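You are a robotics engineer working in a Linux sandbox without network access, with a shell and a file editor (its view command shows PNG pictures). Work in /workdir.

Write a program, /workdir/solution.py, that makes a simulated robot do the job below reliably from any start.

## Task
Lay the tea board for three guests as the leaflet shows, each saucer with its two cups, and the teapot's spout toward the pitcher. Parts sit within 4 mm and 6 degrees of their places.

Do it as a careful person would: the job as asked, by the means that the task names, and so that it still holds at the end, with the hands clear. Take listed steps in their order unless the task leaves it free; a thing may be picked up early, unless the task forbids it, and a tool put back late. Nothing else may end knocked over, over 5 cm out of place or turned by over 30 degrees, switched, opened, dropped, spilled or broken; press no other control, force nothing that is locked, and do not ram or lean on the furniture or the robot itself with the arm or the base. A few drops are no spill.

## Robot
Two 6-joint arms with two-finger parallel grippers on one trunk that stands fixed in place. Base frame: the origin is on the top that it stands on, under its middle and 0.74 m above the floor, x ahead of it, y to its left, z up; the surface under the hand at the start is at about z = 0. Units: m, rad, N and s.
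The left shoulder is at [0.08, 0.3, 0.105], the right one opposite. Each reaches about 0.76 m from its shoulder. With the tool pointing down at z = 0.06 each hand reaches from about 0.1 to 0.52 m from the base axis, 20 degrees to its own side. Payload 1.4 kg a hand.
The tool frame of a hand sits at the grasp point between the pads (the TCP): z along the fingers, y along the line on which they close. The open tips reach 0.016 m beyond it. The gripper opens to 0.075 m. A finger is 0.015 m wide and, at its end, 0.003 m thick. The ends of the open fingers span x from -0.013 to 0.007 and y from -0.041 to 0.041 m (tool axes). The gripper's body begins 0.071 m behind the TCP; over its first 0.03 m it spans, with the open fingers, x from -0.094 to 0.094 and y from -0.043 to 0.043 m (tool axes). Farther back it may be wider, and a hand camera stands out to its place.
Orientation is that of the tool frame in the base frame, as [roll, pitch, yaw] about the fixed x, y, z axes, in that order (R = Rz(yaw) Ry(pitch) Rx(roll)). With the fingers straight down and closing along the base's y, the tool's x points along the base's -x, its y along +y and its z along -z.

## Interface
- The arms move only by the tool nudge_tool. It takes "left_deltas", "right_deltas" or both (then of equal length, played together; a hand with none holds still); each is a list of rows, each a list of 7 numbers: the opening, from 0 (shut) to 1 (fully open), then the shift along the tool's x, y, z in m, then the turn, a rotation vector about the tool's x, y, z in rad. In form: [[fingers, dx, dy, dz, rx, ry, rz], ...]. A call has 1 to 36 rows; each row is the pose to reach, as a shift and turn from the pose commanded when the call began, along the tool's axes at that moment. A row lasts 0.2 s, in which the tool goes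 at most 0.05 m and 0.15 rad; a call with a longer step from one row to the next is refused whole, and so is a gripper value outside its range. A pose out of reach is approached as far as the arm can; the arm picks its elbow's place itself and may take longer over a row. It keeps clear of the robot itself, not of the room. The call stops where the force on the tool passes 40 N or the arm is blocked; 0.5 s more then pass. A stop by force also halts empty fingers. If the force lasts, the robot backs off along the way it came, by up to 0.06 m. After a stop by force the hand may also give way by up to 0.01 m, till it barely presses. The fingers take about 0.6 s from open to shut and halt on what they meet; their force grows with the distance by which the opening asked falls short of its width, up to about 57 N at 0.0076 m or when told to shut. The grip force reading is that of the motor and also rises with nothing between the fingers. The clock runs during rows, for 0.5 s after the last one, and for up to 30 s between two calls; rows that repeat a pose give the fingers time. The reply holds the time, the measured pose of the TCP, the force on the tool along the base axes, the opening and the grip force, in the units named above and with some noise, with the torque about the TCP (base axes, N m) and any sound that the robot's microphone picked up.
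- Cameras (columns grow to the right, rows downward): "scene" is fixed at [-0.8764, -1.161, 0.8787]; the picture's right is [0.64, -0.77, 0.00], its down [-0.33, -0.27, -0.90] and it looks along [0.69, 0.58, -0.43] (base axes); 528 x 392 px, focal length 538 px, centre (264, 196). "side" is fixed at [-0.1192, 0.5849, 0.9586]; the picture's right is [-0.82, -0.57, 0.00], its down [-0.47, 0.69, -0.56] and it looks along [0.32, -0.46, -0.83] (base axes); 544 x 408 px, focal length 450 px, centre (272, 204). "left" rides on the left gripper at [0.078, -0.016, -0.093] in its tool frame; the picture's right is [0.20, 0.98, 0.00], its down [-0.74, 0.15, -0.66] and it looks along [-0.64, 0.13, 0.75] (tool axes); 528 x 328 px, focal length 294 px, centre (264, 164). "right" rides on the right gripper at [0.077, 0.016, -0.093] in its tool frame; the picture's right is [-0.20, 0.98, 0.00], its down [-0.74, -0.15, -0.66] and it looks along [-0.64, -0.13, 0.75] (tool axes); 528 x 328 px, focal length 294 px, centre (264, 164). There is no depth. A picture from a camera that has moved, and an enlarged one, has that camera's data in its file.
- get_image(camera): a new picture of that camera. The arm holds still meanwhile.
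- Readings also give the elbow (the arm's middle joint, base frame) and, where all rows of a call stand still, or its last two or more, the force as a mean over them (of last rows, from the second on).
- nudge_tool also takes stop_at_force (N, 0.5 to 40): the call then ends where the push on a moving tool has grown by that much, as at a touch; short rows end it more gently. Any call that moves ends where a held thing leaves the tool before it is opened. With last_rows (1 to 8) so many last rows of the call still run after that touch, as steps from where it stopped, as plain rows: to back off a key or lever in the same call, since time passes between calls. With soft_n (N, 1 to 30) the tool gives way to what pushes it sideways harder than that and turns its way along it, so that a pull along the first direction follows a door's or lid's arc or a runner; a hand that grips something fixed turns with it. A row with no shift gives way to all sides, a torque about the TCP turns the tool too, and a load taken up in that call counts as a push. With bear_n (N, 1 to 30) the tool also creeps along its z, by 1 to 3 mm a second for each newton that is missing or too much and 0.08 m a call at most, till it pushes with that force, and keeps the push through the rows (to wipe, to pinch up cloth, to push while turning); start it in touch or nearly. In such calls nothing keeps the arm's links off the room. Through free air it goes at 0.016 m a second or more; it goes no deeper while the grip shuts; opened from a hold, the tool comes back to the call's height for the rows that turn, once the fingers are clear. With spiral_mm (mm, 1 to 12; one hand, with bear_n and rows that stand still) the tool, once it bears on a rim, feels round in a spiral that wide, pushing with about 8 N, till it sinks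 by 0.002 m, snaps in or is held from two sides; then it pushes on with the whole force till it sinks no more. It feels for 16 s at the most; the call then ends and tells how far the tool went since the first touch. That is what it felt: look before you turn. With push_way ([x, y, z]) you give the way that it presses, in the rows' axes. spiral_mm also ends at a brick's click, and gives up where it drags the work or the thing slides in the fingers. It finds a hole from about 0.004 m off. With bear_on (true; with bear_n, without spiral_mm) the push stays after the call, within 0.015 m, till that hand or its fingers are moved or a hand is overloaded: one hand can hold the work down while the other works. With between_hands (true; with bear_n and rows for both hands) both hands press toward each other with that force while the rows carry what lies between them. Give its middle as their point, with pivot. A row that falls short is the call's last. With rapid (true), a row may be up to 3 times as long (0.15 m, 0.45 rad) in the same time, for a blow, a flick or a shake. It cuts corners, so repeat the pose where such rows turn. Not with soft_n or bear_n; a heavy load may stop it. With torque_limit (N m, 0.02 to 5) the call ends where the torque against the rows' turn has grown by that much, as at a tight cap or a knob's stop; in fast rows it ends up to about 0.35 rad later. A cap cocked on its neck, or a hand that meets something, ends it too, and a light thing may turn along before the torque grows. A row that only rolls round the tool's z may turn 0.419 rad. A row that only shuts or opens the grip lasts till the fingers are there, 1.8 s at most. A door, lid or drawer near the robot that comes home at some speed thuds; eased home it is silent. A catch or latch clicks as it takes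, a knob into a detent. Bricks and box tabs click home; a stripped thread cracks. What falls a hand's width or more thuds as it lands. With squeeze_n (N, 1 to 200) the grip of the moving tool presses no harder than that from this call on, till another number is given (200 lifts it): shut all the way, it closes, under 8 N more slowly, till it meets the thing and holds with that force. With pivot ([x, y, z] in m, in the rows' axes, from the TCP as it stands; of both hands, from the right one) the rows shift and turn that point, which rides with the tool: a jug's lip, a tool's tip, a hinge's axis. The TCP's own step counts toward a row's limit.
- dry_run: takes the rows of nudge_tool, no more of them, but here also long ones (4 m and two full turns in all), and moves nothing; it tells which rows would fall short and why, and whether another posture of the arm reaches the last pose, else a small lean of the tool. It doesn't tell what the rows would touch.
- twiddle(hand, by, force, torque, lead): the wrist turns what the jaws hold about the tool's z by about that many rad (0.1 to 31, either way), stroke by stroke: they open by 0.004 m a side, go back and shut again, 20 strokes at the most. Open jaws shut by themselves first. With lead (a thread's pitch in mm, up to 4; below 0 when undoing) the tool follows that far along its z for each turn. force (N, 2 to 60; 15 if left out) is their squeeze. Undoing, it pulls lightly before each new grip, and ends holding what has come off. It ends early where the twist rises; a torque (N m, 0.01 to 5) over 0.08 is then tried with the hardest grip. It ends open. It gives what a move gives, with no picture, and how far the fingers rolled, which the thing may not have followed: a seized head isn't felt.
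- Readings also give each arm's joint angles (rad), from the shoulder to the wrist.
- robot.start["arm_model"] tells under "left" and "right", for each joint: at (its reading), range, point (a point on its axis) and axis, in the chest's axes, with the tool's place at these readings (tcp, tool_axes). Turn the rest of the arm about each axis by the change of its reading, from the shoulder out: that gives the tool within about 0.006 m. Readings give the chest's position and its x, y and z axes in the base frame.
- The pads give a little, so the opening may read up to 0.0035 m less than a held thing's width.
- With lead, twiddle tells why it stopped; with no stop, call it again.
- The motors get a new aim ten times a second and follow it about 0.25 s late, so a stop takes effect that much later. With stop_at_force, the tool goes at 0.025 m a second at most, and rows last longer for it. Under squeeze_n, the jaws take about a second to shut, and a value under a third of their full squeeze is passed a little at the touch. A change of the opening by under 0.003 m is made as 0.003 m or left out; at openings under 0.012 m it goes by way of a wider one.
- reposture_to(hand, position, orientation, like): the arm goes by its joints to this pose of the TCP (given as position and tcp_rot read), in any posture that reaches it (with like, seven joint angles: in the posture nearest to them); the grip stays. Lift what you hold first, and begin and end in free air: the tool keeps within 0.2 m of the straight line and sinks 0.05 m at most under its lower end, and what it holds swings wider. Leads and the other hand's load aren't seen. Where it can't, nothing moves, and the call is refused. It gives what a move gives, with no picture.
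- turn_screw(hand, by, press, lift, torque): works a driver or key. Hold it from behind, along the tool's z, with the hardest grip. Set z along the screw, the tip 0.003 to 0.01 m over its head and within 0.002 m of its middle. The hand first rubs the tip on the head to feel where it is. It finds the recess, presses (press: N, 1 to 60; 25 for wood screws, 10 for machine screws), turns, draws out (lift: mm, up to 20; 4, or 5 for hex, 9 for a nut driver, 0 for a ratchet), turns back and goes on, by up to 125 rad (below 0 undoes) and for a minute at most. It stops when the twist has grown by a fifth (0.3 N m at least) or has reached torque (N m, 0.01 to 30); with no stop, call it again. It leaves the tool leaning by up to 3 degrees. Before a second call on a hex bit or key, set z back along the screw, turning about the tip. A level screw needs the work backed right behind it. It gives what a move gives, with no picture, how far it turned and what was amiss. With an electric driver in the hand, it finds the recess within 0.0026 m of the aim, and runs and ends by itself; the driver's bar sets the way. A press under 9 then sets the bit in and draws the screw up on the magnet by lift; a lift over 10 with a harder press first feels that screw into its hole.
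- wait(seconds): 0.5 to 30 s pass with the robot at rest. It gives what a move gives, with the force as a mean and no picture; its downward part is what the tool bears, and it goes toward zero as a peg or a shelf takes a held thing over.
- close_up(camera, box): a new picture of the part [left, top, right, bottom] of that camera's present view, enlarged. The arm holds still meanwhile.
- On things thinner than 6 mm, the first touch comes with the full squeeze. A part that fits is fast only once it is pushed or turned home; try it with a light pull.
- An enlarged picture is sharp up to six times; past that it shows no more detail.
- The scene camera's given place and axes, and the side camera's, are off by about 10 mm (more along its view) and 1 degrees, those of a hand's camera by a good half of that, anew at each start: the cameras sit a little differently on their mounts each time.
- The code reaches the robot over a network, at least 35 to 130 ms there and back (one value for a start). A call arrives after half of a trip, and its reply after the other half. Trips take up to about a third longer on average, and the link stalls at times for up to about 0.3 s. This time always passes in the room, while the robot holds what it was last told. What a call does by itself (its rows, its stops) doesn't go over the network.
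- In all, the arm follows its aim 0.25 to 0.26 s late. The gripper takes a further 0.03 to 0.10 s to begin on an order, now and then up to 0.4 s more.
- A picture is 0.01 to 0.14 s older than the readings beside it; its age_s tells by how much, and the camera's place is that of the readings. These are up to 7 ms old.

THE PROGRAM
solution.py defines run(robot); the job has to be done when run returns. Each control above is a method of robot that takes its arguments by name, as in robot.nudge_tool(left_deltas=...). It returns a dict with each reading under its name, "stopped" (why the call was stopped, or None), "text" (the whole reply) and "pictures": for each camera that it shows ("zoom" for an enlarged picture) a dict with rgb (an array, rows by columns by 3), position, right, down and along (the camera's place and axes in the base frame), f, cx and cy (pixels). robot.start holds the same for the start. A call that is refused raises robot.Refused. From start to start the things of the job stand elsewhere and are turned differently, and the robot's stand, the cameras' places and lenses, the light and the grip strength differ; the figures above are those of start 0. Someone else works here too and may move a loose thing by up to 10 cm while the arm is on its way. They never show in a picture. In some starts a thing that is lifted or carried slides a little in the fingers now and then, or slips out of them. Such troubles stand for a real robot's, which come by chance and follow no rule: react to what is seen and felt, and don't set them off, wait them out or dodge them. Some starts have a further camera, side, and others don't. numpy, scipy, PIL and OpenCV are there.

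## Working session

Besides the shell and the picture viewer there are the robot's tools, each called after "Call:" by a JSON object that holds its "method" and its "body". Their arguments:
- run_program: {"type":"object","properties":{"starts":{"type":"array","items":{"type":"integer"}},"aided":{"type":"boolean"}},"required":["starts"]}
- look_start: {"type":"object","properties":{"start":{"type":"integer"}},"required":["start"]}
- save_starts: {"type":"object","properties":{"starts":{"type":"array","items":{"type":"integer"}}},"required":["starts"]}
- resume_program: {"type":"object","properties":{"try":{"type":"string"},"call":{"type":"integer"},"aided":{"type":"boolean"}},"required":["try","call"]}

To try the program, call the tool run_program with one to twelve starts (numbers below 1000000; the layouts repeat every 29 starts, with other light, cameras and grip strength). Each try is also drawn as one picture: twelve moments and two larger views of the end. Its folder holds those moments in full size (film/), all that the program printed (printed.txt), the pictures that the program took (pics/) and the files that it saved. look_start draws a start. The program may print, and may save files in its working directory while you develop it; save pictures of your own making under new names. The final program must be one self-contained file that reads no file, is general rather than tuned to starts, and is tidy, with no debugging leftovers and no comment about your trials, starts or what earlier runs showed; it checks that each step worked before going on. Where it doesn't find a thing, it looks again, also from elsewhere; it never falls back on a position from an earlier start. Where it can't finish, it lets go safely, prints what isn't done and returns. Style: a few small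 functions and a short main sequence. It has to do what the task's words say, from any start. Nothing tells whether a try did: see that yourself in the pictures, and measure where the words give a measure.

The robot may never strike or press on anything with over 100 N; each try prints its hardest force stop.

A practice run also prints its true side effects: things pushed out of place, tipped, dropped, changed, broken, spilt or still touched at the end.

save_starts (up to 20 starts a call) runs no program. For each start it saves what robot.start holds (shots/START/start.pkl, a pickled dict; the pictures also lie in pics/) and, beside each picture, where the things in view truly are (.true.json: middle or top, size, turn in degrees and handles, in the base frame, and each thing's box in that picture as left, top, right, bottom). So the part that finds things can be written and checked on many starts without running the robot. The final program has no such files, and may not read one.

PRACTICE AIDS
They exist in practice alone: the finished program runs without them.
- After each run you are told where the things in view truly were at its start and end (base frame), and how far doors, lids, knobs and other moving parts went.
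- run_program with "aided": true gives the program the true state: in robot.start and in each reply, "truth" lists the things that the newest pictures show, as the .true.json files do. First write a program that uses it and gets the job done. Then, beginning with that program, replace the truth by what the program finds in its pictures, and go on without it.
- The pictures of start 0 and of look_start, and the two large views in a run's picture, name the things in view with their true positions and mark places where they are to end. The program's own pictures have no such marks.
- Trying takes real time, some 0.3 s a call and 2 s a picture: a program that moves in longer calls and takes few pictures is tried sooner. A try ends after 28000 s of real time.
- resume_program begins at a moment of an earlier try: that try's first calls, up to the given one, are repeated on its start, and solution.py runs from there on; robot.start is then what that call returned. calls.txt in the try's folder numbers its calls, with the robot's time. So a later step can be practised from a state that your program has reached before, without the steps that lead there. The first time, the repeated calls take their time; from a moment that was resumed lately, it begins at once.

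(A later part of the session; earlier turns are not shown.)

View /workdir/dev/a.png

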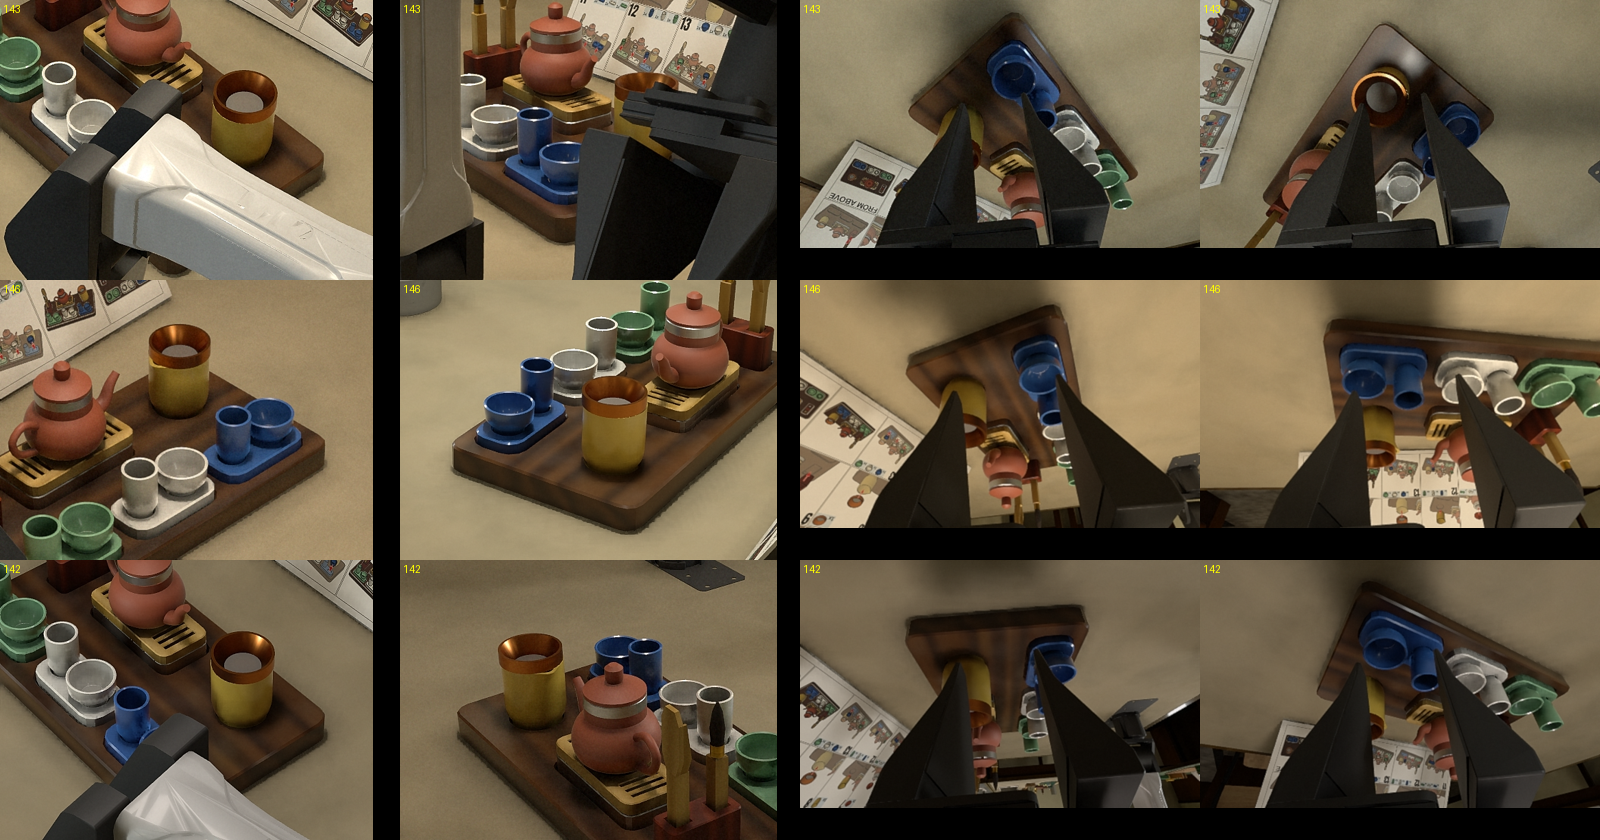

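View /workdir/dev/b.png

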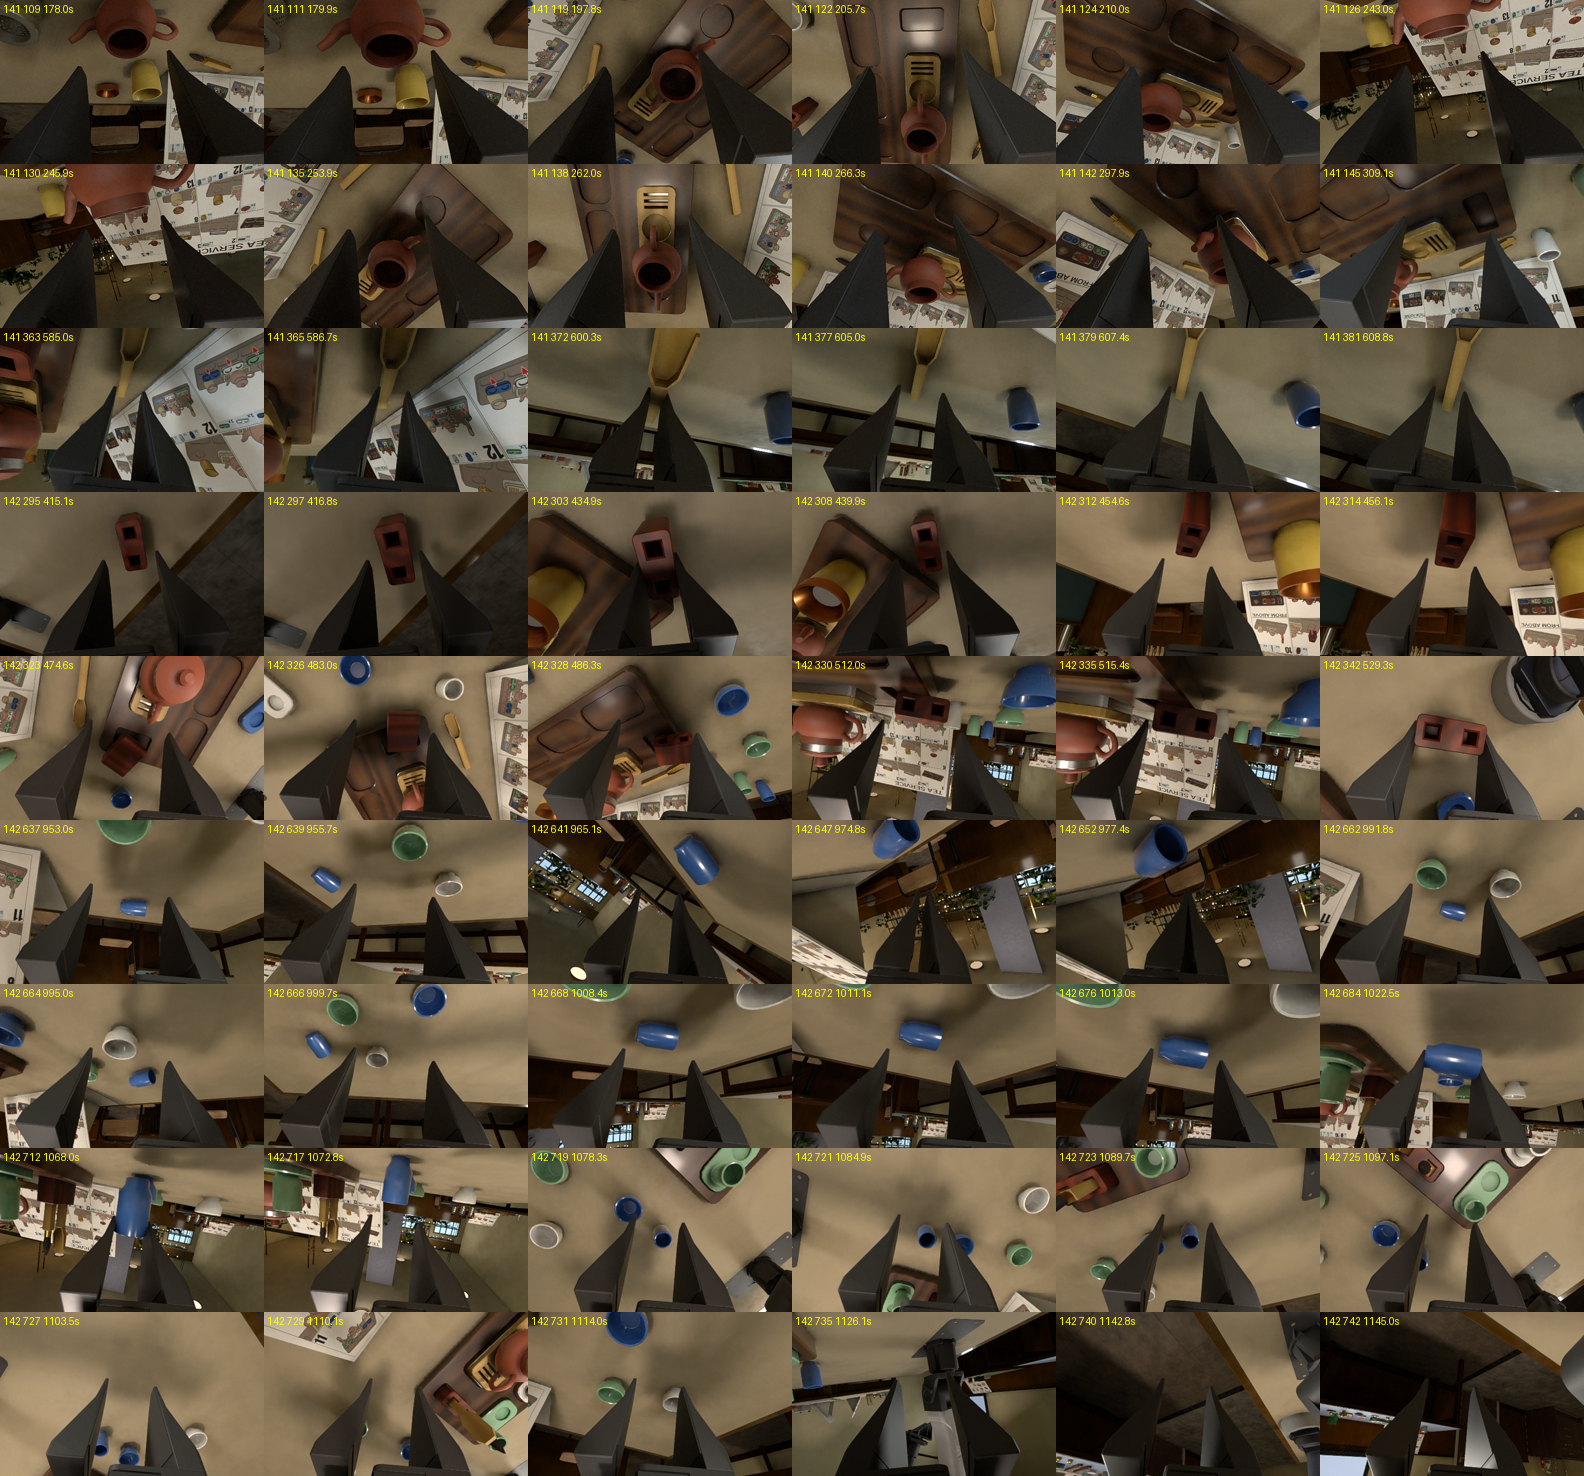

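View /workdir/dev/c.png

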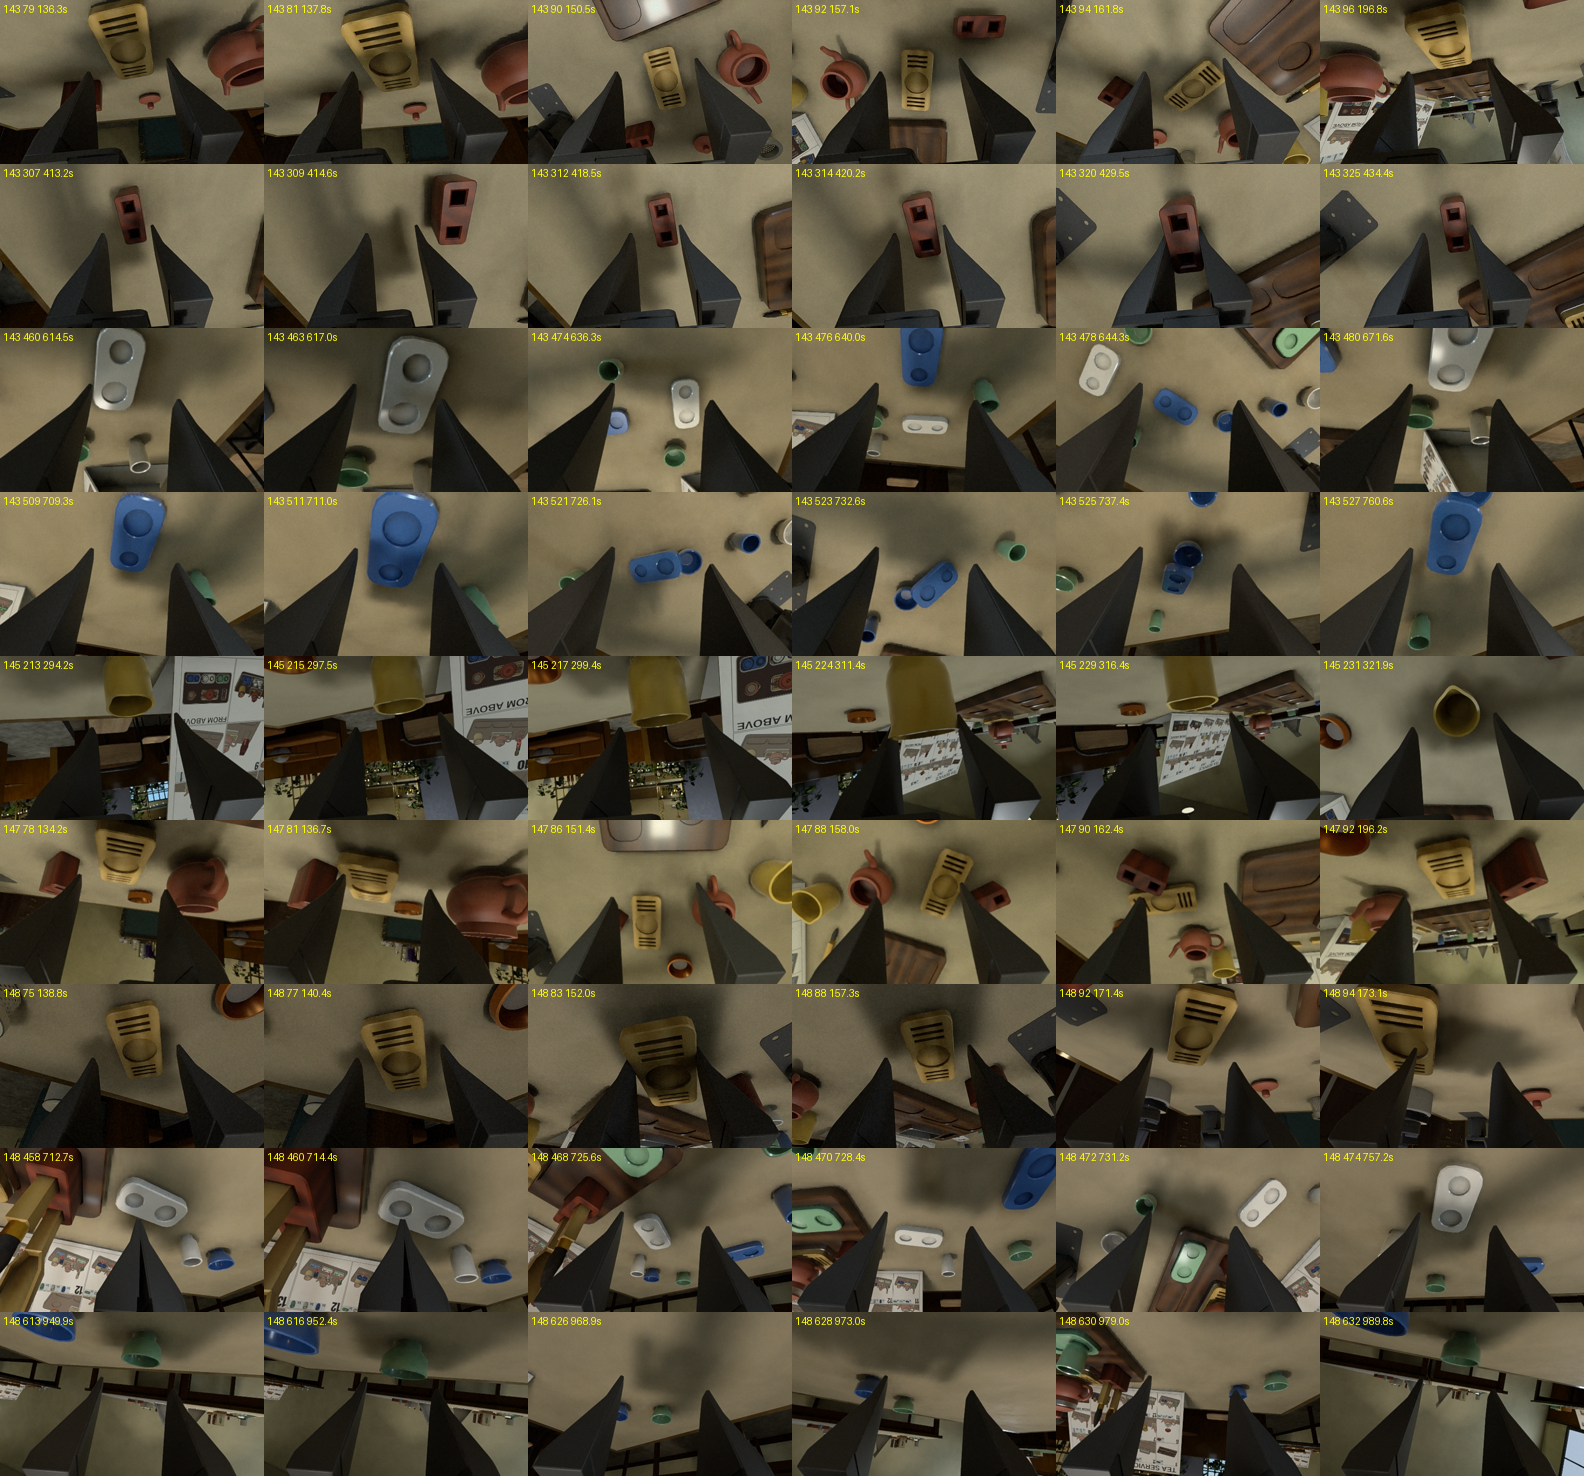

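```bash
cd /workdir/runs; p(){ echo "$1: $(awk -v a=$2 -v b=$3 '$1>a&&$1<b{printf "%.1f ",$2-t} {t=$2}' 044_start$1/calls.txt)"; }; p 141 111 119; p 142 314 323; p 143 81 90; p 143 463 474; p 143 511 521; p 147 81 86; p 148 94 100; p 148 616 626; cd /workdir; cmp solution.py runs/044_start149/solution.py && cmp solution.py runs/043_start130/solution.py && echo "solution.py is the tried file"
```

```text
141: 1.6 2.1 1.0 5.7 1.4 1.4 4.6 
142: 1.5 1.0 1.4 0.9 6.8 1.3 1.4 4.1 
143: 1.5 0.7 1.9 0.9 2.8 1.4 1.3 2.2 
143: 1.6 0.9 1.0 0.8 1.9 0.9 7.4 1.2 1.8 1.7 
143: 1.3 0.7 0.8 1.9 0.9 3.6 1.6 1.3 2.9 
147: 1.9 6.9 1.2 4.7 
148: 2.1 7.4 0.1 1.6 0.1 
148: 1.4 1.2 1.1 2.2 1.1 3.6 1.5 2.0 2.3 
solution.py is the tried file
```

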